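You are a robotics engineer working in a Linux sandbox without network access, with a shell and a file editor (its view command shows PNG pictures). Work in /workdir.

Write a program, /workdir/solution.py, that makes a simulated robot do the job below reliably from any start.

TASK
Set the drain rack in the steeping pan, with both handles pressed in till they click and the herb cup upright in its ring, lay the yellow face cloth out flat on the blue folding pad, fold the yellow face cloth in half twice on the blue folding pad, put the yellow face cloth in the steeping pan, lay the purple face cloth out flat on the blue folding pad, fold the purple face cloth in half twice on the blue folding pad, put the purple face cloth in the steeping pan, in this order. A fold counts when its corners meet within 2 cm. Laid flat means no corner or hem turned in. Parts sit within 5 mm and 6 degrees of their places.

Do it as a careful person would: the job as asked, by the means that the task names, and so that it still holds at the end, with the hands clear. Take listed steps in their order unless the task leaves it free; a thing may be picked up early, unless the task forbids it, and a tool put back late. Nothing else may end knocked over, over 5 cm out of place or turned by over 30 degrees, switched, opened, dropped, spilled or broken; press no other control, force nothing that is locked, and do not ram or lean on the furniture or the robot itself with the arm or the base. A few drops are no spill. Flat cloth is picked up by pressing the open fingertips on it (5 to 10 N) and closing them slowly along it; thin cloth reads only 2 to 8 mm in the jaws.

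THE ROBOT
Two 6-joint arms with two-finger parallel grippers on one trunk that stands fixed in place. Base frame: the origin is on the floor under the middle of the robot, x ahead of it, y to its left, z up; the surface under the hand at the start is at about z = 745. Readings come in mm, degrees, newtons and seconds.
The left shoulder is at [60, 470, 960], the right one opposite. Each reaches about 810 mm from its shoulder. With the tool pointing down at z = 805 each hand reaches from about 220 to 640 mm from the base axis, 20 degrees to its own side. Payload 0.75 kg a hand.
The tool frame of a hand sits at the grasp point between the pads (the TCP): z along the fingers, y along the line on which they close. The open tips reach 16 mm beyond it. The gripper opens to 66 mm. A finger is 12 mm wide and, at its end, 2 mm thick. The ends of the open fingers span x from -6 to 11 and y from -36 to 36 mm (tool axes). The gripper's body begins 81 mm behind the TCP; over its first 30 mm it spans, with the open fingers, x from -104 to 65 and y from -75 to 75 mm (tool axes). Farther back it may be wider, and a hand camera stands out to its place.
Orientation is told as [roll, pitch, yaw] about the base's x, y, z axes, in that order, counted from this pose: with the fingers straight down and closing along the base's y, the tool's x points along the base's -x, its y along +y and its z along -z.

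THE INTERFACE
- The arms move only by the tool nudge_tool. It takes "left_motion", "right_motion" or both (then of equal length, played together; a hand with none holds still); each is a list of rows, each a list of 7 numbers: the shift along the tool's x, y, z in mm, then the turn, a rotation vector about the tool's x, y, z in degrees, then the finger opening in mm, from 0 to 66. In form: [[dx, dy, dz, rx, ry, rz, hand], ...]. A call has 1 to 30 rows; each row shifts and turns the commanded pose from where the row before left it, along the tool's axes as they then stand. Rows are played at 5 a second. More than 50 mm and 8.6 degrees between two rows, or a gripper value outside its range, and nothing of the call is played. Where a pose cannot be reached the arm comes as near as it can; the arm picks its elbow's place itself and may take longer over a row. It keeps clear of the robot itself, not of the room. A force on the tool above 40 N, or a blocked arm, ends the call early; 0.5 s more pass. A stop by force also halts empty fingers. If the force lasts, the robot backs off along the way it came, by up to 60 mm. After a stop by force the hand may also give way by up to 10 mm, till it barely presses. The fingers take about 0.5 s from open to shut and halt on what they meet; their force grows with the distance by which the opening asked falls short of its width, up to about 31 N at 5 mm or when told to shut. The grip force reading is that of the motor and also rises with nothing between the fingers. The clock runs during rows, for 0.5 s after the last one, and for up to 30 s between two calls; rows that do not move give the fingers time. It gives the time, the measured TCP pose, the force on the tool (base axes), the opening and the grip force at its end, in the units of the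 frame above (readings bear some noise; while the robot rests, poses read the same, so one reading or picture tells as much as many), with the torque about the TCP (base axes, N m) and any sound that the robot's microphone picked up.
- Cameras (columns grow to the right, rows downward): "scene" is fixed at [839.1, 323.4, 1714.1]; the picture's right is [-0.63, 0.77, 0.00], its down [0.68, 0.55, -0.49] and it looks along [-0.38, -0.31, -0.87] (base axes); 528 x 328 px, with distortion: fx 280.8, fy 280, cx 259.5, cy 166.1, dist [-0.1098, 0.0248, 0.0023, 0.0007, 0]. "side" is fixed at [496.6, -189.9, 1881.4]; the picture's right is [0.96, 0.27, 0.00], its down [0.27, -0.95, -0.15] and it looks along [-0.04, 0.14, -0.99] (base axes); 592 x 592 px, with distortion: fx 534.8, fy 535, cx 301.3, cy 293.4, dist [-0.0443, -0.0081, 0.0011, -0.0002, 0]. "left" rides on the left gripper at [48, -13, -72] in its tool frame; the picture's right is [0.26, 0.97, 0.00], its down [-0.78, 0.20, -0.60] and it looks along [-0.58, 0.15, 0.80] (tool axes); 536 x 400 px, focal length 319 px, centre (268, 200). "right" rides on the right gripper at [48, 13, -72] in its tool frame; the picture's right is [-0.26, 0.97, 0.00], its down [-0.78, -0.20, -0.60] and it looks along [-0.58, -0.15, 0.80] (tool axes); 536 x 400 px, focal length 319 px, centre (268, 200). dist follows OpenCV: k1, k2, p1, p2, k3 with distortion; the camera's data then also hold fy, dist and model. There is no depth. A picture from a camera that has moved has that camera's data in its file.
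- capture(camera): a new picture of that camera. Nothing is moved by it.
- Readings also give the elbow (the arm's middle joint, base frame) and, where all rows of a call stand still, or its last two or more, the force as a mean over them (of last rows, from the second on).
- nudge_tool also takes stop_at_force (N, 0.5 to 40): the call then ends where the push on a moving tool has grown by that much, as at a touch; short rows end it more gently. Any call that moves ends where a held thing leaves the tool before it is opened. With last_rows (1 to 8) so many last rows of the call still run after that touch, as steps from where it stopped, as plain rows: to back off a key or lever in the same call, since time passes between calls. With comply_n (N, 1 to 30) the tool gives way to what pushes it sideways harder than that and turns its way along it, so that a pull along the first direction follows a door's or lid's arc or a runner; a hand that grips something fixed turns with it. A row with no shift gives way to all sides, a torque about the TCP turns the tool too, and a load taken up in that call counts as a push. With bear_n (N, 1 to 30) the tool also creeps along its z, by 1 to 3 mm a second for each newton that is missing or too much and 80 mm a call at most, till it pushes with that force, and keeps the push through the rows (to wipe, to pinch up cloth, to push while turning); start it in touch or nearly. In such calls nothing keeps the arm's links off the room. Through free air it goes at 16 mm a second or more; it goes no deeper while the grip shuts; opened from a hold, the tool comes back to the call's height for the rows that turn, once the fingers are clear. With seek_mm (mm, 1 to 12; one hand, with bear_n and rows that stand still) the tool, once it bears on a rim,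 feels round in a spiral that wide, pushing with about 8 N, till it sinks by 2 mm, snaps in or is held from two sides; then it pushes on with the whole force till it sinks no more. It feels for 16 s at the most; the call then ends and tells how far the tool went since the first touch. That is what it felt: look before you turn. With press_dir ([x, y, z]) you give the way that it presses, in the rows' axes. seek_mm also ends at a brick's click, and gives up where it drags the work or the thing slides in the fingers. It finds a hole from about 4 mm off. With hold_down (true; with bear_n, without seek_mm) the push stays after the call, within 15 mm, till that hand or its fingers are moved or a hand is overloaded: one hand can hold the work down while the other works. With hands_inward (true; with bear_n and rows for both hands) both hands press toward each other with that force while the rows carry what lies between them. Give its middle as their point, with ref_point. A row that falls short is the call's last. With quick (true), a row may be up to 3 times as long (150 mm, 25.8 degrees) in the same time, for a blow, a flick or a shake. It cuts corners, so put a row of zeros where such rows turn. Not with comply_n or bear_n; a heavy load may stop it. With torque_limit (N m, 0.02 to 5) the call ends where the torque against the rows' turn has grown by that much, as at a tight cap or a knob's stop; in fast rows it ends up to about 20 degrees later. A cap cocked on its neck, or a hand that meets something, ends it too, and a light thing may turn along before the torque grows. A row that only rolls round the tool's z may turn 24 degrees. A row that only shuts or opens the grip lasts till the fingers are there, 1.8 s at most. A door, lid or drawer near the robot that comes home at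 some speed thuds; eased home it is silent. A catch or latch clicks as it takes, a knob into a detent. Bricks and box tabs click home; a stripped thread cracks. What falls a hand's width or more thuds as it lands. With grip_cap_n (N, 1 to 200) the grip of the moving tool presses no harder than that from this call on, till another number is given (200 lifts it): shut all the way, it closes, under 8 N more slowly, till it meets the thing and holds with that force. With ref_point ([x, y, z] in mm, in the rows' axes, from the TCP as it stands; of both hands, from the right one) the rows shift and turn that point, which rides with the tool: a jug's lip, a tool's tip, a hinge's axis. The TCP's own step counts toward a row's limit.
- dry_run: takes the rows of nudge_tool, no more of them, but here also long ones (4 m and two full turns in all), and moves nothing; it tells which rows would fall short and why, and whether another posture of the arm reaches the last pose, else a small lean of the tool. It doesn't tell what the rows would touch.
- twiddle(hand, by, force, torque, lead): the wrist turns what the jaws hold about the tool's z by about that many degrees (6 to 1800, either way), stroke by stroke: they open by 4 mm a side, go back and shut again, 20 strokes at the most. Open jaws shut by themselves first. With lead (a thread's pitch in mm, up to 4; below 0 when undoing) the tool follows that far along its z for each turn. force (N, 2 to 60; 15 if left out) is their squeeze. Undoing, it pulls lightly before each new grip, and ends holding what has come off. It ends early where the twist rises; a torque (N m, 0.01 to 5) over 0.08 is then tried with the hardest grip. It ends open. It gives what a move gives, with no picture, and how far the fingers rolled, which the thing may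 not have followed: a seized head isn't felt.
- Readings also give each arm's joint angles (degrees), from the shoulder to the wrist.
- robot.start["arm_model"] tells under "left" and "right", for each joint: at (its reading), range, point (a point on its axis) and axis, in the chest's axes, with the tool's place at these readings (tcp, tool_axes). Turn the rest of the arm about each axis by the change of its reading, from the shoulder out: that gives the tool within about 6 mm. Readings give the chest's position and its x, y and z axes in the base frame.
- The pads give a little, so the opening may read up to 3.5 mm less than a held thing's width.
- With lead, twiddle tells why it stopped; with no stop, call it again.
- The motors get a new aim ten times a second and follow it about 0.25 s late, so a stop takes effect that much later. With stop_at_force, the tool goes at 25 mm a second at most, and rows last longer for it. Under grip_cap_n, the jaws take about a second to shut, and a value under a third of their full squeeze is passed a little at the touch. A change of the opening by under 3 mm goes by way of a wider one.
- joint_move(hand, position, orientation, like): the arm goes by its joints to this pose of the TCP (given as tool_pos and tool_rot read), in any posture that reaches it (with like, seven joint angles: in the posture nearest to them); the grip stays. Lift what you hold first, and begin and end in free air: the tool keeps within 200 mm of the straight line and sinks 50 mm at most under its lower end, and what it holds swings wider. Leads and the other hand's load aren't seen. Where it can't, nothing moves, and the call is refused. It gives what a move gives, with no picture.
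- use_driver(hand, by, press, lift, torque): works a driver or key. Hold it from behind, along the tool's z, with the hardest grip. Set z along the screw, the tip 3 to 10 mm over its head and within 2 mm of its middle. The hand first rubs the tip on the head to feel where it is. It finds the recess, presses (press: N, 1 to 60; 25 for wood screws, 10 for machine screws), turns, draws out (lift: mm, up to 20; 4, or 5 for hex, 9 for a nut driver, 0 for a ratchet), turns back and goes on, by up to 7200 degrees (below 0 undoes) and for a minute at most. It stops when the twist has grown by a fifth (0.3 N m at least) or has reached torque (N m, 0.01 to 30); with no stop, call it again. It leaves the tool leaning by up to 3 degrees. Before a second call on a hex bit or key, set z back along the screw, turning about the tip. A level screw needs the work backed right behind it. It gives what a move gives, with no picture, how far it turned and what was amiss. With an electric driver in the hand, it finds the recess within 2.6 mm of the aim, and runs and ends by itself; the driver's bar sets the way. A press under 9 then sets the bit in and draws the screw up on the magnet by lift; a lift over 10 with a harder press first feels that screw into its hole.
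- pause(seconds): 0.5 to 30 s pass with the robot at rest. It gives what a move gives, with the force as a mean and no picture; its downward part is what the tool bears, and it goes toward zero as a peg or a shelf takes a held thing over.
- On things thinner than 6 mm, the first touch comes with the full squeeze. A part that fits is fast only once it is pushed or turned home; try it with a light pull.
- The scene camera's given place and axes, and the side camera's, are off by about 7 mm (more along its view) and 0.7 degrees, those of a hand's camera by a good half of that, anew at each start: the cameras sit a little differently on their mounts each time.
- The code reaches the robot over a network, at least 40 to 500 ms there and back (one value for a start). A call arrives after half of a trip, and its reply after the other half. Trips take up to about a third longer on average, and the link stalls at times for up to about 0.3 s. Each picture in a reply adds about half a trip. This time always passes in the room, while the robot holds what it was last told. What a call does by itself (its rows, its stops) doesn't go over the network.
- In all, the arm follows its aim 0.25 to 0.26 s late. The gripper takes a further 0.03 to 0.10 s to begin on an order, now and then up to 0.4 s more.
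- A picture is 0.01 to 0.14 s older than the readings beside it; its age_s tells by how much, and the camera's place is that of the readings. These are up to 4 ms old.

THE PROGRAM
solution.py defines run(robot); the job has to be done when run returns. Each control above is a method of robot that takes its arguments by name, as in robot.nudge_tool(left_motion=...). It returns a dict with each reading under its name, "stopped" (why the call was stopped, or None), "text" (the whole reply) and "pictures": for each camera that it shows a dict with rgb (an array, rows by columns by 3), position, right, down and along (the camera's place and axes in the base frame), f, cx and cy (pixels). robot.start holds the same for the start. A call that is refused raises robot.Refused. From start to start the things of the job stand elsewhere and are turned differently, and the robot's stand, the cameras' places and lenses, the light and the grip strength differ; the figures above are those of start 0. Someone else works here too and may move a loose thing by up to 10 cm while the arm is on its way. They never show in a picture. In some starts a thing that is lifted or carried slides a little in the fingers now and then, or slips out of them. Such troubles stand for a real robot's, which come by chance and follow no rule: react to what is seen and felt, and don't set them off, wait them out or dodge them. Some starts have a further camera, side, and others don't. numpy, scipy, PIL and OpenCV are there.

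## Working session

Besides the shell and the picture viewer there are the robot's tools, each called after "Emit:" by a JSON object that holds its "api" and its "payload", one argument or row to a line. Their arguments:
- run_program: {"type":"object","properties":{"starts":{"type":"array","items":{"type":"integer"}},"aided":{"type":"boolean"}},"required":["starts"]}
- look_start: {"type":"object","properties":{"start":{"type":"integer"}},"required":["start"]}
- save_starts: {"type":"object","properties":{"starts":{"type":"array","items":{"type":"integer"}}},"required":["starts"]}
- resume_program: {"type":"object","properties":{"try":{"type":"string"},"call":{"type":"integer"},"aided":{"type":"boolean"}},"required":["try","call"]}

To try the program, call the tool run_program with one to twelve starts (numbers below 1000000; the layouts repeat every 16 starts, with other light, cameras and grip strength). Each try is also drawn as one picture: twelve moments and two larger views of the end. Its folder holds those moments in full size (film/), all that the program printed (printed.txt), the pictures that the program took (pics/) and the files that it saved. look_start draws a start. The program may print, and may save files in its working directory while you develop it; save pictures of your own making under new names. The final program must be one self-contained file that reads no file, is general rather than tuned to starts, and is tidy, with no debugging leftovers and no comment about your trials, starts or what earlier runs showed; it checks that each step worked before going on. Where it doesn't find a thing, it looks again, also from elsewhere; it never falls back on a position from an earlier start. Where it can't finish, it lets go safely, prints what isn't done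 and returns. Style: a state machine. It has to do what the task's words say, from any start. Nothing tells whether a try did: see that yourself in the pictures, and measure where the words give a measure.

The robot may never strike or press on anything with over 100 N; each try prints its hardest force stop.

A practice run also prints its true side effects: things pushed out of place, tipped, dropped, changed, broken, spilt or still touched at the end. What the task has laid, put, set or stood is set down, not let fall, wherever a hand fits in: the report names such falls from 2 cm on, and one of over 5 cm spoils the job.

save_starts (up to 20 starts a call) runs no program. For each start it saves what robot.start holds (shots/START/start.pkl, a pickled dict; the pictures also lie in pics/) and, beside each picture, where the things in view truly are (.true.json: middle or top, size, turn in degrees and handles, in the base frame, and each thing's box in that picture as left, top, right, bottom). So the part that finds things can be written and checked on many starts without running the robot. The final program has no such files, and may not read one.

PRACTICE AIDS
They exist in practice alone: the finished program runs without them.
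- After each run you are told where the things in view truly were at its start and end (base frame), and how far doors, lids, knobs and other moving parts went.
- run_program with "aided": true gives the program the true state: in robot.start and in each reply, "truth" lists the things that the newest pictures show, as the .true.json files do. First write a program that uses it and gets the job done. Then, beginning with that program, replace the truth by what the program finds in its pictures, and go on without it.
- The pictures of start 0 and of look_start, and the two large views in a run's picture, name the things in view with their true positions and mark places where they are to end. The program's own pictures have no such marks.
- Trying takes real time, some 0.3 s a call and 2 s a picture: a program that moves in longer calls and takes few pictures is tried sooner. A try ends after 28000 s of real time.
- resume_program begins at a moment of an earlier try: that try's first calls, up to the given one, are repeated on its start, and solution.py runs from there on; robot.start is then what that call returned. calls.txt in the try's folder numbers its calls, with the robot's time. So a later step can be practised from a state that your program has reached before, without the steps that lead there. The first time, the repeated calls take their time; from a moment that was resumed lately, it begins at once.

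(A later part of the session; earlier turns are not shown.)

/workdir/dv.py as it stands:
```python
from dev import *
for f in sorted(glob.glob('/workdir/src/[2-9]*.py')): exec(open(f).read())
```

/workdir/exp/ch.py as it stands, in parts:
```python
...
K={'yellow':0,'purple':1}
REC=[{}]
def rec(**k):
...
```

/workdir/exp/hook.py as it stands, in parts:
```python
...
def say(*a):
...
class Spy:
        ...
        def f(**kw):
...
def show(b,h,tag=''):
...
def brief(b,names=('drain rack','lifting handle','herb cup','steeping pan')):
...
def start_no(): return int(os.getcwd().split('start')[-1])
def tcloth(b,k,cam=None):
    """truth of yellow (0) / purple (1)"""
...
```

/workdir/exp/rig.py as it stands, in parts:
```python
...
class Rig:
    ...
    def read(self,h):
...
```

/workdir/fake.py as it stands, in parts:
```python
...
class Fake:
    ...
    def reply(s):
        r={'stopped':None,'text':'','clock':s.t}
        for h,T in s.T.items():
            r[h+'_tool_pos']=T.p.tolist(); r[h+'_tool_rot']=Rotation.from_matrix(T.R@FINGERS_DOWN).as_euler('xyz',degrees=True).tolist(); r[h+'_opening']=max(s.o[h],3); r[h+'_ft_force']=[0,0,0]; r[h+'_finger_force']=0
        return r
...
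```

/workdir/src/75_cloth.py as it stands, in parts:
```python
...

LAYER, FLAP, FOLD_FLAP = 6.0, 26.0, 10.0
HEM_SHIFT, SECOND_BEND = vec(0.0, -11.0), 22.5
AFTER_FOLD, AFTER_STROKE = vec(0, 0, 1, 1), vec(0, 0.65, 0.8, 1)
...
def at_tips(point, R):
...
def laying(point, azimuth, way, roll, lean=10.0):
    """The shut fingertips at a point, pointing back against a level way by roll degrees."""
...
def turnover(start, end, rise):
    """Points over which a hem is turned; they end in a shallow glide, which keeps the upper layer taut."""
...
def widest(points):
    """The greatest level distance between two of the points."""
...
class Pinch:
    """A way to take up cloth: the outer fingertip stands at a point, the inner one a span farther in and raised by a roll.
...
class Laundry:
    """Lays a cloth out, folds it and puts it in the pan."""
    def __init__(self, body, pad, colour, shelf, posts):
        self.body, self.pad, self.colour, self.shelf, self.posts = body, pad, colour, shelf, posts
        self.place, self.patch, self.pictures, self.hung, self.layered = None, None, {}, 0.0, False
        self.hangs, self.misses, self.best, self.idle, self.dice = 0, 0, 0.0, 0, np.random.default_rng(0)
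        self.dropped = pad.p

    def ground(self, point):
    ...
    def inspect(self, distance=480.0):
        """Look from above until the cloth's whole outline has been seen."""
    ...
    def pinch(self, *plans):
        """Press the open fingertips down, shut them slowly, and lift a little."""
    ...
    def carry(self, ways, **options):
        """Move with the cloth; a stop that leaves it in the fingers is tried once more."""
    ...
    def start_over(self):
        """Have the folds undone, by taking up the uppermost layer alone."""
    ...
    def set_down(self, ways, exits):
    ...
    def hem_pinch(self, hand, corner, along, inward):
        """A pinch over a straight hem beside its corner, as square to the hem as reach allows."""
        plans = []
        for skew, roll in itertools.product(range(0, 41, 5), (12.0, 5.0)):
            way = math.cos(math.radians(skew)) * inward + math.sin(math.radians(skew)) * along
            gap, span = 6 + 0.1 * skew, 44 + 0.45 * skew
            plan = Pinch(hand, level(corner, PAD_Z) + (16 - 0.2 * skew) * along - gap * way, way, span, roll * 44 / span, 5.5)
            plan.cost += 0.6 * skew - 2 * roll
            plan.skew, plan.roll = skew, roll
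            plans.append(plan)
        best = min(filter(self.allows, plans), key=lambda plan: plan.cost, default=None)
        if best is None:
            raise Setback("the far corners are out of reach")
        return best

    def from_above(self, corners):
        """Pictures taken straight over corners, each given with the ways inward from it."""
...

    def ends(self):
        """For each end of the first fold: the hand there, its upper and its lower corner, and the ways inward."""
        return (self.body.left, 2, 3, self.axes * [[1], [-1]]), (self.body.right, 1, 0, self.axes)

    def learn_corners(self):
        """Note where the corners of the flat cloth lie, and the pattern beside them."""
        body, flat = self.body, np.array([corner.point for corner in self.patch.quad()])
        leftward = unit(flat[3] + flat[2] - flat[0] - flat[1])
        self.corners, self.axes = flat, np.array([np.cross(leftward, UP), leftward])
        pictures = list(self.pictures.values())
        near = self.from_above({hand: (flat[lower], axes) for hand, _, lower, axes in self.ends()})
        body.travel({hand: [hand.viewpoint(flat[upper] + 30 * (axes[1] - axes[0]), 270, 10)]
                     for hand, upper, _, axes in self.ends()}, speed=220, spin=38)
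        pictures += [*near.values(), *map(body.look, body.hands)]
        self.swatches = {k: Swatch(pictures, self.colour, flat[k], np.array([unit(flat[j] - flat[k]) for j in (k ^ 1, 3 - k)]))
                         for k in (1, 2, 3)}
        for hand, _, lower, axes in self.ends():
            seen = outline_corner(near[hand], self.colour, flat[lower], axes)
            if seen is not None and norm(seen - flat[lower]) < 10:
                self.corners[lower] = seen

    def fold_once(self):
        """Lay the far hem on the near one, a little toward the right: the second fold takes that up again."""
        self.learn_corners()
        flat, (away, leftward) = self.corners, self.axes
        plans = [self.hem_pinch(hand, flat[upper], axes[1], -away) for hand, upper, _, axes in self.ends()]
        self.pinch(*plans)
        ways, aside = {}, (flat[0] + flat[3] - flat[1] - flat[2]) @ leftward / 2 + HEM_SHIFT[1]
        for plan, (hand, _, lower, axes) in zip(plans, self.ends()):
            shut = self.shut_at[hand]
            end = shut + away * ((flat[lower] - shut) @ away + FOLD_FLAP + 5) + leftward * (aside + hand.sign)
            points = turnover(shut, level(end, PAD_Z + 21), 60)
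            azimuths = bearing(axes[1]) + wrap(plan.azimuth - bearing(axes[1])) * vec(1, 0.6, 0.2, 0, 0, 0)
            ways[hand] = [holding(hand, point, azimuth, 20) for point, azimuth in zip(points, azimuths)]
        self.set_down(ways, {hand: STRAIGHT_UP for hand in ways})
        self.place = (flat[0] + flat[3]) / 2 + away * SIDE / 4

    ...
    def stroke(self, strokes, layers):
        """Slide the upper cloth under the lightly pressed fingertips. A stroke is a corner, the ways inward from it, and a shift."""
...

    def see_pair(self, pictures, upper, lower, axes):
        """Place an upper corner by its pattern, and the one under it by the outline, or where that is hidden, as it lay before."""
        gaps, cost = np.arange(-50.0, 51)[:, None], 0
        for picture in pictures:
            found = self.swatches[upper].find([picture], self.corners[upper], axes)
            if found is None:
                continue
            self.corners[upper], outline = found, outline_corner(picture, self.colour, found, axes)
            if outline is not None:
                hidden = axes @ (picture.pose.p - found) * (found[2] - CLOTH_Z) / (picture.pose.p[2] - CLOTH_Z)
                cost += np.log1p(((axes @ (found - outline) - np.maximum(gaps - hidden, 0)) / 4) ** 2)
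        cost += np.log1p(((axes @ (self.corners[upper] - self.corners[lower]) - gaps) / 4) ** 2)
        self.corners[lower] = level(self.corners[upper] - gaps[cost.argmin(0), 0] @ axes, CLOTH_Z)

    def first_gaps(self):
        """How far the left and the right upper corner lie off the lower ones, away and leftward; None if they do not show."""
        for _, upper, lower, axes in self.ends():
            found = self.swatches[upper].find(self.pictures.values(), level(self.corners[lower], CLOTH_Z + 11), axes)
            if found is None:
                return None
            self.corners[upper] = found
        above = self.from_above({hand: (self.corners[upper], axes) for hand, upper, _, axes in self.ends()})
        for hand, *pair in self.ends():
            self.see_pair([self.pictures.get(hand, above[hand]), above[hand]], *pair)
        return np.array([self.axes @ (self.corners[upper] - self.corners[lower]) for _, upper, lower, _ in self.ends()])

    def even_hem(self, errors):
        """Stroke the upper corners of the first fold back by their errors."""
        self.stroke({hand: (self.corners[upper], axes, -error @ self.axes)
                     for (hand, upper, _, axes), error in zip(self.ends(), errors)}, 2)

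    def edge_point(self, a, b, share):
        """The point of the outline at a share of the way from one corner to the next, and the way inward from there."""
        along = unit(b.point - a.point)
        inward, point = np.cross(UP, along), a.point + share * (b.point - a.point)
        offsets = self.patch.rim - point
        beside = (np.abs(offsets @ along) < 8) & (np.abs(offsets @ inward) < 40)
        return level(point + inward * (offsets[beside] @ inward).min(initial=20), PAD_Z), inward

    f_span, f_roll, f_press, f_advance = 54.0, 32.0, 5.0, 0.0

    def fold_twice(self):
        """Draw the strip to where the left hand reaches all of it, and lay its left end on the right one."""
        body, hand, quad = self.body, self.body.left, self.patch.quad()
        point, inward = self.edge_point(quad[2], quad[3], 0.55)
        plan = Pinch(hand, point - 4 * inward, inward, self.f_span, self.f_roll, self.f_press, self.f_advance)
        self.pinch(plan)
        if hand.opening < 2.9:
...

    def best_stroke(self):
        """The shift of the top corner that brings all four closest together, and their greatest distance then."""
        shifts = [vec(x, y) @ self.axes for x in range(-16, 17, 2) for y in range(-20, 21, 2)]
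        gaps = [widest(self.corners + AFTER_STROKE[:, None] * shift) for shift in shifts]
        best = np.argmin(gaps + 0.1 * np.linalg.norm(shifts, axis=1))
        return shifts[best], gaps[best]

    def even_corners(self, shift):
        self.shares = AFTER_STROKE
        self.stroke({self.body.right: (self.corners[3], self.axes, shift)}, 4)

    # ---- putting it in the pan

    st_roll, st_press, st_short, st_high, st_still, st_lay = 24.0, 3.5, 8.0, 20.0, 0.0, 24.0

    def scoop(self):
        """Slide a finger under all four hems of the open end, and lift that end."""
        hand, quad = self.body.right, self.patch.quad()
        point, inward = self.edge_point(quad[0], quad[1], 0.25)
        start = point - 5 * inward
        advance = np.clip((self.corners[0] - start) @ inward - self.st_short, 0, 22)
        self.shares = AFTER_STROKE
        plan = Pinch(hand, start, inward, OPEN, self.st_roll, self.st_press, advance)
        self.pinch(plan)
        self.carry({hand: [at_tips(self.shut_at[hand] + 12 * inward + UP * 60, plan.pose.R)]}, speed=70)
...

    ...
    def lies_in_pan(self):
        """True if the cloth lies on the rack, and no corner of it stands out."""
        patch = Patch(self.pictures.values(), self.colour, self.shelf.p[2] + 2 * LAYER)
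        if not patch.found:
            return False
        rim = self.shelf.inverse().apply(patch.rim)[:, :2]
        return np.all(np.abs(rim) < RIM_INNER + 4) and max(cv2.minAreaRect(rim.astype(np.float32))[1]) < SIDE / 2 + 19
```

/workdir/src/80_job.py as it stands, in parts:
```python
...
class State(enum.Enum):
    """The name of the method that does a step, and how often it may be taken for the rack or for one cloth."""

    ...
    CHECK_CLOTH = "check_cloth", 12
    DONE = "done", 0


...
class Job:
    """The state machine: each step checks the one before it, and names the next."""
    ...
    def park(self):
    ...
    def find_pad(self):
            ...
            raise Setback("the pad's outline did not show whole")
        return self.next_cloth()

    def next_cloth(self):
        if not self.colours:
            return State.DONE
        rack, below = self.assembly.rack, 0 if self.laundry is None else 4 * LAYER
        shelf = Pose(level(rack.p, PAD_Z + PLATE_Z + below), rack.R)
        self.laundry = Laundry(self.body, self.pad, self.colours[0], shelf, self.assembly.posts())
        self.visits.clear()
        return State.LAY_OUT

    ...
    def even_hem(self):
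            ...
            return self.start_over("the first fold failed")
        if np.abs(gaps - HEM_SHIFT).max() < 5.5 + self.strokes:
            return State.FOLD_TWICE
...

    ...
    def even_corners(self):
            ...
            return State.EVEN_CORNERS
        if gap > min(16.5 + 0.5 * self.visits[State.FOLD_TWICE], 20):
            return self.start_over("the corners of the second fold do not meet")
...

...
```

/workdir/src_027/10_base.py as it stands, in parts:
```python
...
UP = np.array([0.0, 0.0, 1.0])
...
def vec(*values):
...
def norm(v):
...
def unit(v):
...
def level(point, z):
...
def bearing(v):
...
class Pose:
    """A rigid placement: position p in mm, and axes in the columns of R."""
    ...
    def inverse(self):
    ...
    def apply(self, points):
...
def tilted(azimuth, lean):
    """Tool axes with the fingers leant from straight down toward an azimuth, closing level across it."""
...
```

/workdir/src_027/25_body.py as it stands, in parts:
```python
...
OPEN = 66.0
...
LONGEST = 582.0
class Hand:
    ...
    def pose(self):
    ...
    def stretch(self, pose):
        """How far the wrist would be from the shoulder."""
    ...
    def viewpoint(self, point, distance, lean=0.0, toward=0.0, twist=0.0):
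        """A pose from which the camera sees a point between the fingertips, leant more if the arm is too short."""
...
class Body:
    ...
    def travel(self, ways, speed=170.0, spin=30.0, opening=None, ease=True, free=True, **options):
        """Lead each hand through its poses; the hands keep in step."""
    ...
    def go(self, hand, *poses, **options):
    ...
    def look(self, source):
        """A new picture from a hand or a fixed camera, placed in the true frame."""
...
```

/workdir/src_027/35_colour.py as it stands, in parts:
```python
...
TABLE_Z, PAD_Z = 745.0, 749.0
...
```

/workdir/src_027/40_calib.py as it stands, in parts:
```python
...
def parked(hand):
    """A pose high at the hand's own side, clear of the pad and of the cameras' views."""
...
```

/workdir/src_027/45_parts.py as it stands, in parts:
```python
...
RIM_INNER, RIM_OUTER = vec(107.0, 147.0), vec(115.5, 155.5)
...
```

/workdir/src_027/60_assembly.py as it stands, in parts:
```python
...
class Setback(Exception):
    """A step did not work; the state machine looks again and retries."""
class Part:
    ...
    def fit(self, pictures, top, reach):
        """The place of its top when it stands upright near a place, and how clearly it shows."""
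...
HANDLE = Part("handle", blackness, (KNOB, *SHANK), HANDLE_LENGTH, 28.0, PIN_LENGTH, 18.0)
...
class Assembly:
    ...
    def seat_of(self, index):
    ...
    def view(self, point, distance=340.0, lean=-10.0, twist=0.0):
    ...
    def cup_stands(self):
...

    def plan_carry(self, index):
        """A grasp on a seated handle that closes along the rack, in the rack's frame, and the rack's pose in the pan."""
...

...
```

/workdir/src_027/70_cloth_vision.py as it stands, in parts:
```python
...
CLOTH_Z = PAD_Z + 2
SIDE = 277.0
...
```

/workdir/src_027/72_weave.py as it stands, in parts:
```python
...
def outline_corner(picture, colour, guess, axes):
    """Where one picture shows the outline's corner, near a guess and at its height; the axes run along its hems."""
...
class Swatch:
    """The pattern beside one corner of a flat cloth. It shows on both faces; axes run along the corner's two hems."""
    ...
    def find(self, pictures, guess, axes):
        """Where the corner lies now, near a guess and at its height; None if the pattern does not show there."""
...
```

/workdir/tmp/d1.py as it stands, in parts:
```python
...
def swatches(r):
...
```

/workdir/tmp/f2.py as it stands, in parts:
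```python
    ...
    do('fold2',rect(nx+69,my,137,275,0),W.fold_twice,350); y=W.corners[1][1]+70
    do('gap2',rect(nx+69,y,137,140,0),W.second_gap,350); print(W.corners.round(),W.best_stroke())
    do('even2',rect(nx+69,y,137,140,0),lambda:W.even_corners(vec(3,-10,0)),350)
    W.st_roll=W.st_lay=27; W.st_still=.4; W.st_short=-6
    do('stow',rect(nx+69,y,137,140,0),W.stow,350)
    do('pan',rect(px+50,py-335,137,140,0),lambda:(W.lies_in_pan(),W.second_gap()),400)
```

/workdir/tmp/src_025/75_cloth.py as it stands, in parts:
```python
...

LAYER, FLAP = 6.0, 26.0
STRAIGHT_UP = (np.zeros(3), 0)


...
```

```bash
cd /workdir && rm -rf src_028 && cp -r src src_028 && cat > tmp/ed1.py <<'E'
import re
p='src/75_cloth.py'; s=open(p).read()
def rep(a,b,n=1):
    global s
    assert s.count(a)>=1,(a,s.count(a)); s=s.replace(a,b)
def between(a,b,new):
    global s
    i=s.index(a); j=s.index(b,i); s=s[:i]+new+s[j:]
rep("LAYER, FLAP, FOLD_FLAP = 6.0, 26.0, 10.0\nHEM_SHIFT, SECOND_BEND = vec(0.0, -11.0), 22.5",
    "LAYER, FLAP = 6.0, 26.0\nHEM_SHIFT, SECOND_BEND = vec(0.0, -12.0), 22.5\nEND_PINCHES = ((54.0, 32.0, 5.0, 0.0, 5.0), (66.0, 24.0, 5.0, 0.0, 11.0), (54.0, 32.0, 7.0, 3.0, 13.0))")
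rep("gap, span = 6 + 0.1 * skew, 44 + 0.45 * skew","gap, span = 6 + 0.1 * skew, 44 + 0.6 * max(skew - 25, 0)")
rep("way, span, roll * 44 / span, 5.5)","way, span, roll, 5.5)")
rep('''    def ends(self):''','''    def from_beside(self, corners):
        """The lowest layer's corners, as they show from low down and outside; None for one that does not."""
        ways = {}
        for hand, (corner, axes) in corners.items():
            inward = unit(axes.sum(0))
            R = tilted(bearing(inward) - 15 * hand.sign, 8)
            ways[hand] = [Pose(level(corner, PAD_Z + 114) - 215 * inward - R @ hand.mount.p, R)]
        self.body.travel(ways, speed=200, spin=38, opening=OPEN)
        return {hand: outline_corner(self.body.look(hand), self.colour, level(corner, CLOTH_Z), axes)
                for hand, (corner, axes) in corners.items()}

    def place_lower(self, hand, lower, seen, above, axes, overhang):
        """Move a lower corner to where it showed. Cloth above that overhangs it by more may hide it, and only sets a bound."""
        if seen is not None:
            seen = seen + self.skews.get(hand, 0)
            moves = axes @ (seen - self.corners[lower])
            self.corners[lower] += np.where((axes @ (seen - above) < overhang) | (moves > 0), moves, 0) @ axes

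    def ends(self):''')
between("        near = self.from_above({hand: (flat[lower], axes)","    def fold_once",'''        lowers = {hand: (flat[lower], axes) for hand, _, lower, axes in self.ends()}
        beside, near = self.from_beside(lowers), self.from_above(lowers)
        body.travel({hand: [hand.viewpoint(flat[upper] + 30 * (axes[1] - axes[0]), 270, 10)]
                     for hand, upper, _, axes in self.ends()}, speed=220, spin=38)
        pictures += [*near.values(), *map(body.look, body.hands)]
        self.swatches = {k: Swatch(pictures, self.colour, flat[k], np.array([unit(flat[j] - flat[k]) for j in (k ^ 1, 3 - k)]))
                         for k in (1, 2, 3)}
        for hand, _, lower, axes in self.ends():
            seen = outline_corner(near[hand], self.colour, flat[lower], axes)
            if seen is not None and norm(seen - flat[lower]) < 10:
                flat[lower] = seen
            if beside[hand] is not None and norm(beside[hand] - flat[lower]) < 12:
                self.skews[hand] = flat[lower] - beside[hand]

''')
rep("        self.dropped = pad.p\n","        self.dropped, self.skews, self.rejects = pad.p, {}, 0\n")
rep('''            shut = self.shut_at[hand]
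            end = shut + away * ((flat[lower] - shut) @ away + FOLD_FLAP + 5)''','''            shut, flap = self.shut_at[hand], 15 if hand.opening < 3.2 else 33
            end = shut + away * ((flat[lower] - shut) @ away + flap)''')
between("    def see_pair(","    def first_gaps",'''    def place_upper(self, upper, pictures, axes):
        """Move an upper corner to where its pattern shows; False if it does not."""
        found = self.swatches[upper].find(pictures, self.corners[upper], axes)
        if found is not None:
            self.corners[upper] = found
        return found is not None

''')
between("    def first_gaps(","    def edge_point",'''    def first_gaps(self):
        """How far the left and the right upper corner lie off the lower ones, away and leftward; None if they do not show."""
        corners = self.corners
        for _, upper, lower, axes in self.ends():
            corners[upper] = level(corners[lower], CLOTH_Z + 11)
            if not self.place_upper(upper, self.pictures.values(), axes):
                return None
        above = self.from_above({hand: (corners[upper], axes) for hand, upper, _, axes in self.ends()})
        beside = self.from_beside({hand: (corners[lower], axes) for hand, _, lower, axes in self.ends()})
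        hem = self.axes[1] @ (corners[3] - corners[0])
        for hand, upper, lower, axes in self.ends():
            corners[0] += self.axes[1] * (self.axes[1] @ (corners[3] - corners[0]) - hem)
            self.place_upper(upper, [above[hand]], axes)
            self.place_lower(hand, lower, beside[hand], corners[upper], axes, 9)
        return np.array([self.axes @ (corners[upper] - corners[lower]) for _, upper, lower, _ in self.ends()])

    def even_hem(self, errors):
        """Stroke the upper corners of the first fold back by their errors, where they lie on the lower layer."""
        strokes = {}
        for (hand, upper, lower, axes), error in zip(self.ends(), errors):
            overhang = np.maximum(axes @ (self.corners[lower] - self.corners[upper]), 0)
            strokes[hand] = (self.corners[upper] + overhang @ axes, axes, -error @ self.axes)
        self.stroke(strokes, 2)

''')
between("    f_span, f_roll","    def best_stroke",'''    f_first, f_creep, f_aim = 0, 5.0, 2.0

    def fold_twice(self):
        """Draw the strip to where the left hand reaches all of it, and lay its left end on the right one."""
        body, hand, quad = self.body, self.body.left, self.patch.quad()
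        point, inward = self.edge_point(quad[2], quad[3], 0.55)
        *manner, flap = END_PINCHES[(self.f_first + self.rejects) % len(END_PINCHES)]
        plan = Pinch(hand, point - 4 * inward, inward, *manner)
        self.rejects += 1
        self.pinch(plan)
        if not 3.0 < hand.opening < 5.6:
            raise Setback("the pinch did not catch just the two layers")
        self.rejects -= 1
        corners, shut, (away, leftward) = self.corners, self.shut_at[hand], self.axes
        beside = away @ (shut - corners[3])
        inner = self.axes @ (corners[2] - corners[3]) * (1, -1) - (0, SECOND_BEND)
        draw = leftward * np.clip(-85 - corners[1][1], 0, 130)
        self.carry({hand: [at_tips(shut + draw + UP * 24, plan.pose.R)]}, speed=70, free=False)
        corners += draw
        end, before = {body.right: (corners[1], self.axes)}, corners[1].copy()
        self.place_upper(1, self.from_above(end).values(), self.axes)
        corners[0] += corners[1] - before
        self.place_lower(body.right, 0, self.from_beside(end)[body.right], corners[1], self.axes, 9)
        body.go(body.right, parked(body.right), speed=220, spin=38)
        corners[0] -= leftward * self.f_creep
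        corners[3] = level(corners[:2].mean(0) - inner / 2 @ self.axes + self.f_aim * leftward, CLOTH_Z + 3 * LAYER)
        corners[2] = corners[3] + inner @ self.axes
        end = level(corners[3] + away * (beside - 2) + leftward * flap, PAD_Z + 32)
        poses = []
        for point in turnover(shut + draw, end, 55):
            options = [laying(point, bearing(away), -leftward, -roll, 20) for roll in range(10, 57, 2)]
            poses.append(next((pose for pose in options if hand.stretch(pose) < LONGEST - 12), options[-1]))
        self.set_down({hand: poses}, {hand: (-leftward, 1)})
        self.place, self.shares = corners[1] + (away + leftward) * SIDE / 4, AFTER_FOLD

    def second_gap(self):
        """The greatest distance between the four corners. The two in between follow the outer ones, and fill the outline."""
        hand, corners, axes, before = self.body.right, self.corners, self.axes, self.corners.copy()
        if self.breadth(self.patch) > SIDE / 2 + 30 or not self.place_upper(3, self.pictures.values(), axes):
            return math.inf
        picture = self.from_above({hand: (corners[3] - 6 * axes.sum(0), axes)})[hand]
        self.place_upper(3, [picture], axes)
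        outline = self.outline = outline_corner(picture, self.colour, corners[3] - UP * LAYER, axes)
        if outline is None:
            return math.inf
        self.place_lower(hand, 0, self.from_beside({hand: (corners[0], axes)})[hand], outline, axes, 8)
        moves = corners - before
        corners[1:3] += moves[0] + self.shares[1:3, None] * (moves[3] - moves[0])
        for axis in axes:
            inside = (corners - outline) @ axis
            shifts = np.maximum(-inside[1:3], 0)
            shifts[inside[1:3].argmin()] -= max(inside.min() - 2, 0)
            corners[1:3] += shifts[:, None] * axis
        return widest(corners)

    @staticmethod
    def breadth(patch):
        return max(cv2.minAreaRect(patch.rim[:, :2].astype(np.float32))[1])

''')
rep("st_roll, st_press, st_short, st_high, st_still, st_lay = 24.0, 3.5, 8.0, 20.0, 0.0, 24.0","st_roll, st_press, st_short, st_high, st_still, st_lay = 24.0, 3.5, 10.0, 20.0, 0.4, 24.0")
rep("- self.st_short, 0, 22)","- self.st_short, 0, 8)")
rep('''        if not patch.found:
            return False
        rim = self.shelf.inverse().apply(patch.rim)[:, :2]
        return np.all(np.abs(rim) < RIM_INNER + 4) and max(cv2.minAreaRect(rim.astype(np.float32))[1]) < SIDE / 2 + 19''',
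'''        return patch.found and self.breadth(patch) < SIDE / 2 + 19 and np.all(np.abs(self.shelf.inverse().apply(patch.rim)[:, :2]) < RIM_INNER + 4)''')
open(p,'w').write(s)
E
./py tmp/ed1.py && grep -n "FOLD_FLAP\|see_pair" src/*.py; cat tmp/p1.py | head -30; cat ex.sh; ./cl 028 91 | tail -5
```

```text
import sys; sys.path.insert(0,'tmp')
from d1 import *
I=lambda a:np.round(a).astype(int).tolist()
sp=lambda c:np.linalg.norm(c[:,None,:2]-c[None,:,:2],axis=2).max()
for r in cycles(sys.argv[1]):
    S=[l for l in r['looks'] if l['state']=='CHECK_CLOTH' and l['true'] is not None]
    if not S: continue
    l=S[0]; c=l['true'][r['ix']]; P=r['P'](l)
    p=Patch(P,r['colour'],r['shelf'][2]+12)
    if not p.found: print('none'); continue
    cen,size,ang=cv2.minAreaRect(p.rim[:,:2].astype(np.float32))
    o=[r.get('other_'+k) for k in('STOW','CHECK_CLOTH')]
    print(r['dir'][4:],r['colour'][0],l['n'],'spread',int(sp(c)),'size',I(sorted(size)),'area',int(p.area/100),'mid',I(vec(*cen)-r['shelf'][:2]),'z',I(c[:,2]),'other',[int(sp(x)) for x in o if x is not None and x.ndim==2 and r['colour']=='purple'])
    last=l['t']
print(last)
#!/bin/bash
cat src/[1-8]*.py exp/hook.py "$@" > solution.py; python3 -m py_compile solution.py; date
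 N stack err [-4,-9 -12,7 -8,3 -7,1] true [17,-18 10,-14 6,-6] wide 24 9
 PAN True
STATE DONE 501
 T drain [498,-331,765] y-90 t0 | herb c [382,-398,787] y-21 t0 | liftin [618,-331,797] y-176 t0 | liftin [378,-332,797] y73 t0 | steepi [496,-330,770
END 909
```

```bash
cd /workdir && cat > tmp/ed2.py <<'E'
p='src/75_cloth.py'; s=open(p).read()
def rep(a,b,n=1):
    global s
    assert s.count(a)>=1,(a,s.count(a)); s=s.replace(a,b)
rep("        self.rejects -= 1\n","        self.rejects = 0\n")
open(p,'w').write(s)
p='src/80_job.py'; s=open(p).read()
rep('''    DONE = "done", 0''','''    CHECK_RACK = "check_rack", 2
    DONE = "done", 0''')
rep("            return State.DONE\n","            return State.CHECK_RACK\n")
rep("        if np.abs(gaps - HEM_SHIFT).max() < 5.5 + self.strokes:","        if np.abs(gaps - HEM_SHIFT).max() < min(5 + self.strokes, 8) and np.linalg.norm(gaps, axis=1).max() < 18:")
rep("if gap > min(16.5 + 0.5 * self.visits[State.FOLD_TWICE], 20):","if gap > min(16.5 + 0.5 * self.visits[State.FOLD_TWICE], 19):")
rep('''        return self.next_cloth()


def run''','''        return self.next_cloth()

    def check_rack(self):
        self.park()
        self.assembly.check()
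        return State.DONE


def run''')
open(p,'w').write(s)
p='src/60_assembly.py'; s=open(p).read()
rep('''    def plan_carry(''','''    def check(self):
        """See whether the cup and both handles still stand in their places."""
        self.cup_in = self.cup_stands()
        pictures = [self.view(self.seat_of(index), 280, -10) for index in (0, 1)]
        self.seated = [HANDLE.fit([picture], self.seat_of(index), (8, 8, 0))[1] > 0.2 for index, picture in enumerate(pictures)]

    def plan_carry(''')
open(p,'w').write(s)
E
./py tmp/ed2.py
cat > exp/c11.py <<'E'
SN=start_no() if 'start' in os.getcwd() else 0
DICE=np.random.default_rng(SN)
pick=lambda c:c[DICE.integers(len(c))]
Laundry.cap=(200,12)[SN%2]
def variant(W):
    v=dict(st_roll=pick((16,21,26)),st_still=pick((.4,.4,1)),f_first=pick((0,1))); v['st_lay']=v['st_roll']
    v['cap']=W.cap; W.__dict__.update(v); return v
def tc(W):
    t=tcloth(W.body,K[W.colour])
    return None if t is None or getattr(W,'ix',None) is None else np.array(t['own_corners'])[W.ix]-W.off
def note(W,kind,**k):
    c=tc(W); REC[-1].setdefault('ev',[]).append(dict(kind=kind,n=W.body.robot.n,true=c,est=W.corners.copy(),axes=W.axes,**k)); rec()
    if c is not None and kind!='low': say('  N',kind,'err',(W.corners-c)[:,:2].round().astype(int),'true',(c-c[0])[1:,:2].round().astype(int),'wide',int(widest(c)),int(widest(W.corners)))
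def after(name,f):
    g=getattr(Laundry,name)
    def h(W,*a):
        r=g(W,*a); f(W,r,*a); return r
    setattr(Laundry,name,h)
after('learn_corners',lambda W,r:note(W,'flat',skews={h.side:s for h,s in W.skews.items()}))
after('first_gaps',lambda W,r:note(W,'hem',r=r))
after('second_gap',lambda W,r:note(W,'stack',r=r,outline=getattr(W,'outline',None),breadth=W.breadth(W.patch)))
after('from_beside',lambda W,r,c:note(W,'low',seen={h.side:x for h,x in r.items()},skews={h.side:s for h,s in W.skews.items()},tag=W.body.tag,guess={h.side:x[0].copy() for h,x in c.items()}))
after('place_lower',lambda W,r,*a:note(W,'mid') if W.body.tag=='fold_twice' else 0)
_stroke=Laundry.stroke
def stroke2(W,S,layers):
    v=dict(k_press=3,k_inset=vec(32,32)) if layers==2 else dict(k_press=3.5,k_inset=vec(70,30))
    W.__dict__.update(v); W.stroked={}
    try: _stroke(W,S,layers)
    finally:
        for h,L in W.stroked.items(): say('  K',h.side[0],v,'want',S[h][2][:2],'z',L[0][0][2]-PAD_Z,*[x for p,F in L for x in((p-L[0][0]).round(),F.round())])
        REC[-1].setdefault('ev',[]).append(dict(kind='stroke',layers=layers,v=v,**{h.side[0]:dict(want=S[h][2],path=L) for h,L in W.stroked.items()})); rec()
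Laundry.stroke=stroke2
def scooped(W,plan):
    h=W.body.right; W.body.look(h,'lifted'); note(W,'scoop',shut=W.shut_at[h],jaw=h.opening,adv=plan.advance,spot=plan.spot,inward=plan.inward,v=(W.st_roll,W.st_press,W.st_short,W.st_still),tips=h.tips)
after('scoop',scooped)
after('lies_in_pan',lambda W,r:(note(W,'pan0',ok=r),say('  PAN',r)))
_cc=Job.check_cloth; FORCED=[]
def check_cloth(J):
    W=J.laundry
    if W.colour=='purple' or (SN%4==0 and not FORCED):
        W.inspect(400); ok=W.lies_in_pan(); FORCED.append(W.colour)
        if W.colour=='purple':
            J.park(); A=J.assembly; A.check(); say('CHECK',A.cup_in,A.seated,'t',J.body.robot.last['clock'],int(time.time()-J.body.robot.t0)); J.body.look(J.body.fixed[-1]); brief(J.body); J.visits.clear()
        return J.start_over('forced' if ok else 'not in pan')
    return _cc(J)
Job.check_cloth=check_cloth
LIMIT=3300
E
sed -i 's/W.st_roll=W.st_lay=27; W.st_still=.4; W.st_short=-6/W.st_roll=W.st_lay=16; W.st_still=1/; s/lambda:(W.lies_in_pan(),W.second_gap())/W.lies_in_pan/; s/print(W.corners.round(),W.best_stroke())/print(W.skews.values())/' tmp/f2.py; timeout 500 ./py tmp/f2.py 2>&1 | cut -c1-200
```

```text
(495, 5) fold1 1 0 31s {'gap': (72, 12), 'margin': (-1, 12), 'clear': (-5, 9)} None
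(495, 5) gaps 1 0 7s {'gap': (84, 1), 'margin': (3, 3), 'clear': (44, 3)} [[-1.0, -1.0], [-1.0, -0.0]]
(495, 5) even 1 0 9s {'gap': (12, 2), 'margin': (13, 1), 'clear': (13, 6)} None
SETBACK the pinch did not catch just the two layers
(495, 5) fold2 1 0 13s {'gap': (45, 1), 'margin': (-3, 8), 'clear': (-4, 6)} None
(495, 5) gap2 1 0 3s {'gap': (-21, 2), 'margin': (-3, 2), 'clear': (34, 1)} inf
dict_values([array([-0.04, -0.24,  0.  ]), array([-0.25,  0.16,  0.  ])])
(495, 5) even2 1 0 10s {'gap': (-4, 1), 'margin': (-2, 6), 'clear': (21, 6)} None
(495, 5) stow 1 0 28s {'gap': (121, 1), 'margin': (0, 6), 'clear': (-4, 12)} None
(495, 5) pan 3 0 0s {'gap': (559, 1), 'margin': (36, 1), 'clear': (66, 1)} 1.0
(445, 55) fold1 1 1 32s {'gap': (73, 12), 'margin': (-7, 12), 'clear': (-5, 9)} None
(445, 55) gaps 1 0 8s {'gap': (84, 1), 'margin': (0, 3), 'clear': (44, 3)} [[-1.0, -1.0], [-1.0, -0.0]]
(445, 55) even 1 0 9s {'gap': (9, 2), 'margin': (12, 1), 'clear': (13, 6)} None
SETBACK the pinch did not catch just the two layers
(445, 55) fold2 1 0 13s {'gap': (39, 1), 'margin': (-2, 4), 'clear': (-3, 6)} None
(445, 55) gap2 1 0 3s {'gap': (-42, 2), 'margin': (-3, 2), 'clear': (37, 1)} inf
dict_values([array([-0.04, -0.24,  0.  ]), array([-0.25, -0.46,  0.  ])])
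(445, 55) even2 1 0 10s {'gap': (-26, 1), 'margin': (-3, 2), 'clear': (20, 6)} None
(445, 55) stow 1 0 28s {'gap': (102, 1), 'margin': (2, 7), 'clear': (-5, 12)} None
(445, 55) pan 3 0 0s {'gap': (509, 1), 'margin': (32, 1), 'clear': (67, 1)} 1.0
(445, -95) fold1 1 2 32s {'gap': (72, 12), 'margin': (-10, 12), 'clear': (-5, 9)} None
(445, -95) gaps 1 0 8s {'gap': (82, 1), 'margin': (-1, 3), 'clear': (44, 3)} [[-1.0, 1.0], [-1.0, 1.0]]
(445, -95) even 1 0 9s {'gap': (8, 2), 'margin': (12, 1), 'clear': (13, 6)} None
SETBACK the pinch did not catch just the two layers
(445, -95) fold2 1 0 13s {'gap': (39, 1), 'margin': (-10, 5), 'clear': (-4, 6)} None
(445, -95) gap2 1 0 3s {'gap': (-30, 2), 'margin': (-4, 1), 'clear': (32, 1)} inf
dict_values([array([ 0.05, -0.87,  0.  ]), array([-0.45, -0.94,  0.  ])])
(445, -95) even2 1 0 10s {'gap': (-20, 1), 'margin': (20, 2), 'clear': (23, 6)} None
(445, -95) stow 1 0 28s {'gap': (108, 1), 'margin': (-10, 7), 'clear': (-4, 12)} None
(445, -95) pan 3 0 0s {'gap': (640, 1), 'margin': (29, 2), 'clear': (69, 1)} 1.0
```

```bash
cd /workdir && sed -i "s/max(s.o\[h\],3)/max(s.o[h],3.1)/" fake.py && timeout 500 ./py tmp/f2.py 2>&1 | grep -v "fold1\|gaps\|dict\|pan" | cut -c1-200; ./ex.sh exp/ch.py exp/c11.py
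```

```text
(495, 5) even 1 0 9s {'gap': (12, 2), 'margin': (13, 1), 'clear': (13, 6)} None
(495, 5) fold2 1 0 32s {'gap': (45, 1), 'margin': (-6, 13), 'clear': (-4, 6)} None
(495, 5) gap2 1 0 6s {'gap': (93, 2), 'margin': (6, 3), 'clear': (44, 3)} 11.0
(495, 5) even2 1 0 9s {'gap': (135, 1), 'margin': (15, 1), 'clear': (26, 6)} None
(495, 5) stow 1 0 28s {'gap': (135, 1), 'margin': (4, 6), 'clear': (-4, 12)} None
(445, 55) even 1 0 9s {'gap': (9, 2), 'margin': (12, 1), 'clear': (13, 6)} None
(445, 55) fold2 1 0 31s {'gap': (39, 1), 'margin': (-9, 13), 'clear': (-3, 6)} None
(445, 55) gap2 1 0 7s {'gap': (83, 2), 'margin': (5, 3), 'clear': (44, 3)} 11.0
(445, 55) even2 1 0 9s {'gap': (118, 1), 'margin': (15, 1), 'clear': (26, 6)} None
(445, 55) stow 1 0 28s {'gap': (118, 1), 'margin': (2, 7), 'clear': (-5, 12)} None
(445, -95) even 1 0 9s {'gap': (8, 2), 'margin': (12, 1), 'clear': (13, 6)} None
(445, -95) fold2 1 0 33s {'gap': (39, 1), 'margin': (-10, 5), 'clear': (-4, 6)} None
(445, -95) gap2 1 0 7s {'gap': (84, 2), 'margin': (5, 3), 'clear': (44, 3)} 12.0
(445, -95) even2 1 0 9s {'gap': (118, 1), 'margin': (15, 1), 'clear': (26, 6)} None
(445, -95) stow 1 0 30s {'gap': (118, 1), 'margin': (1, 7), 'clear': (-4, 13)} None
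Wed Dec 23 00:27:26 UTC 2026
```

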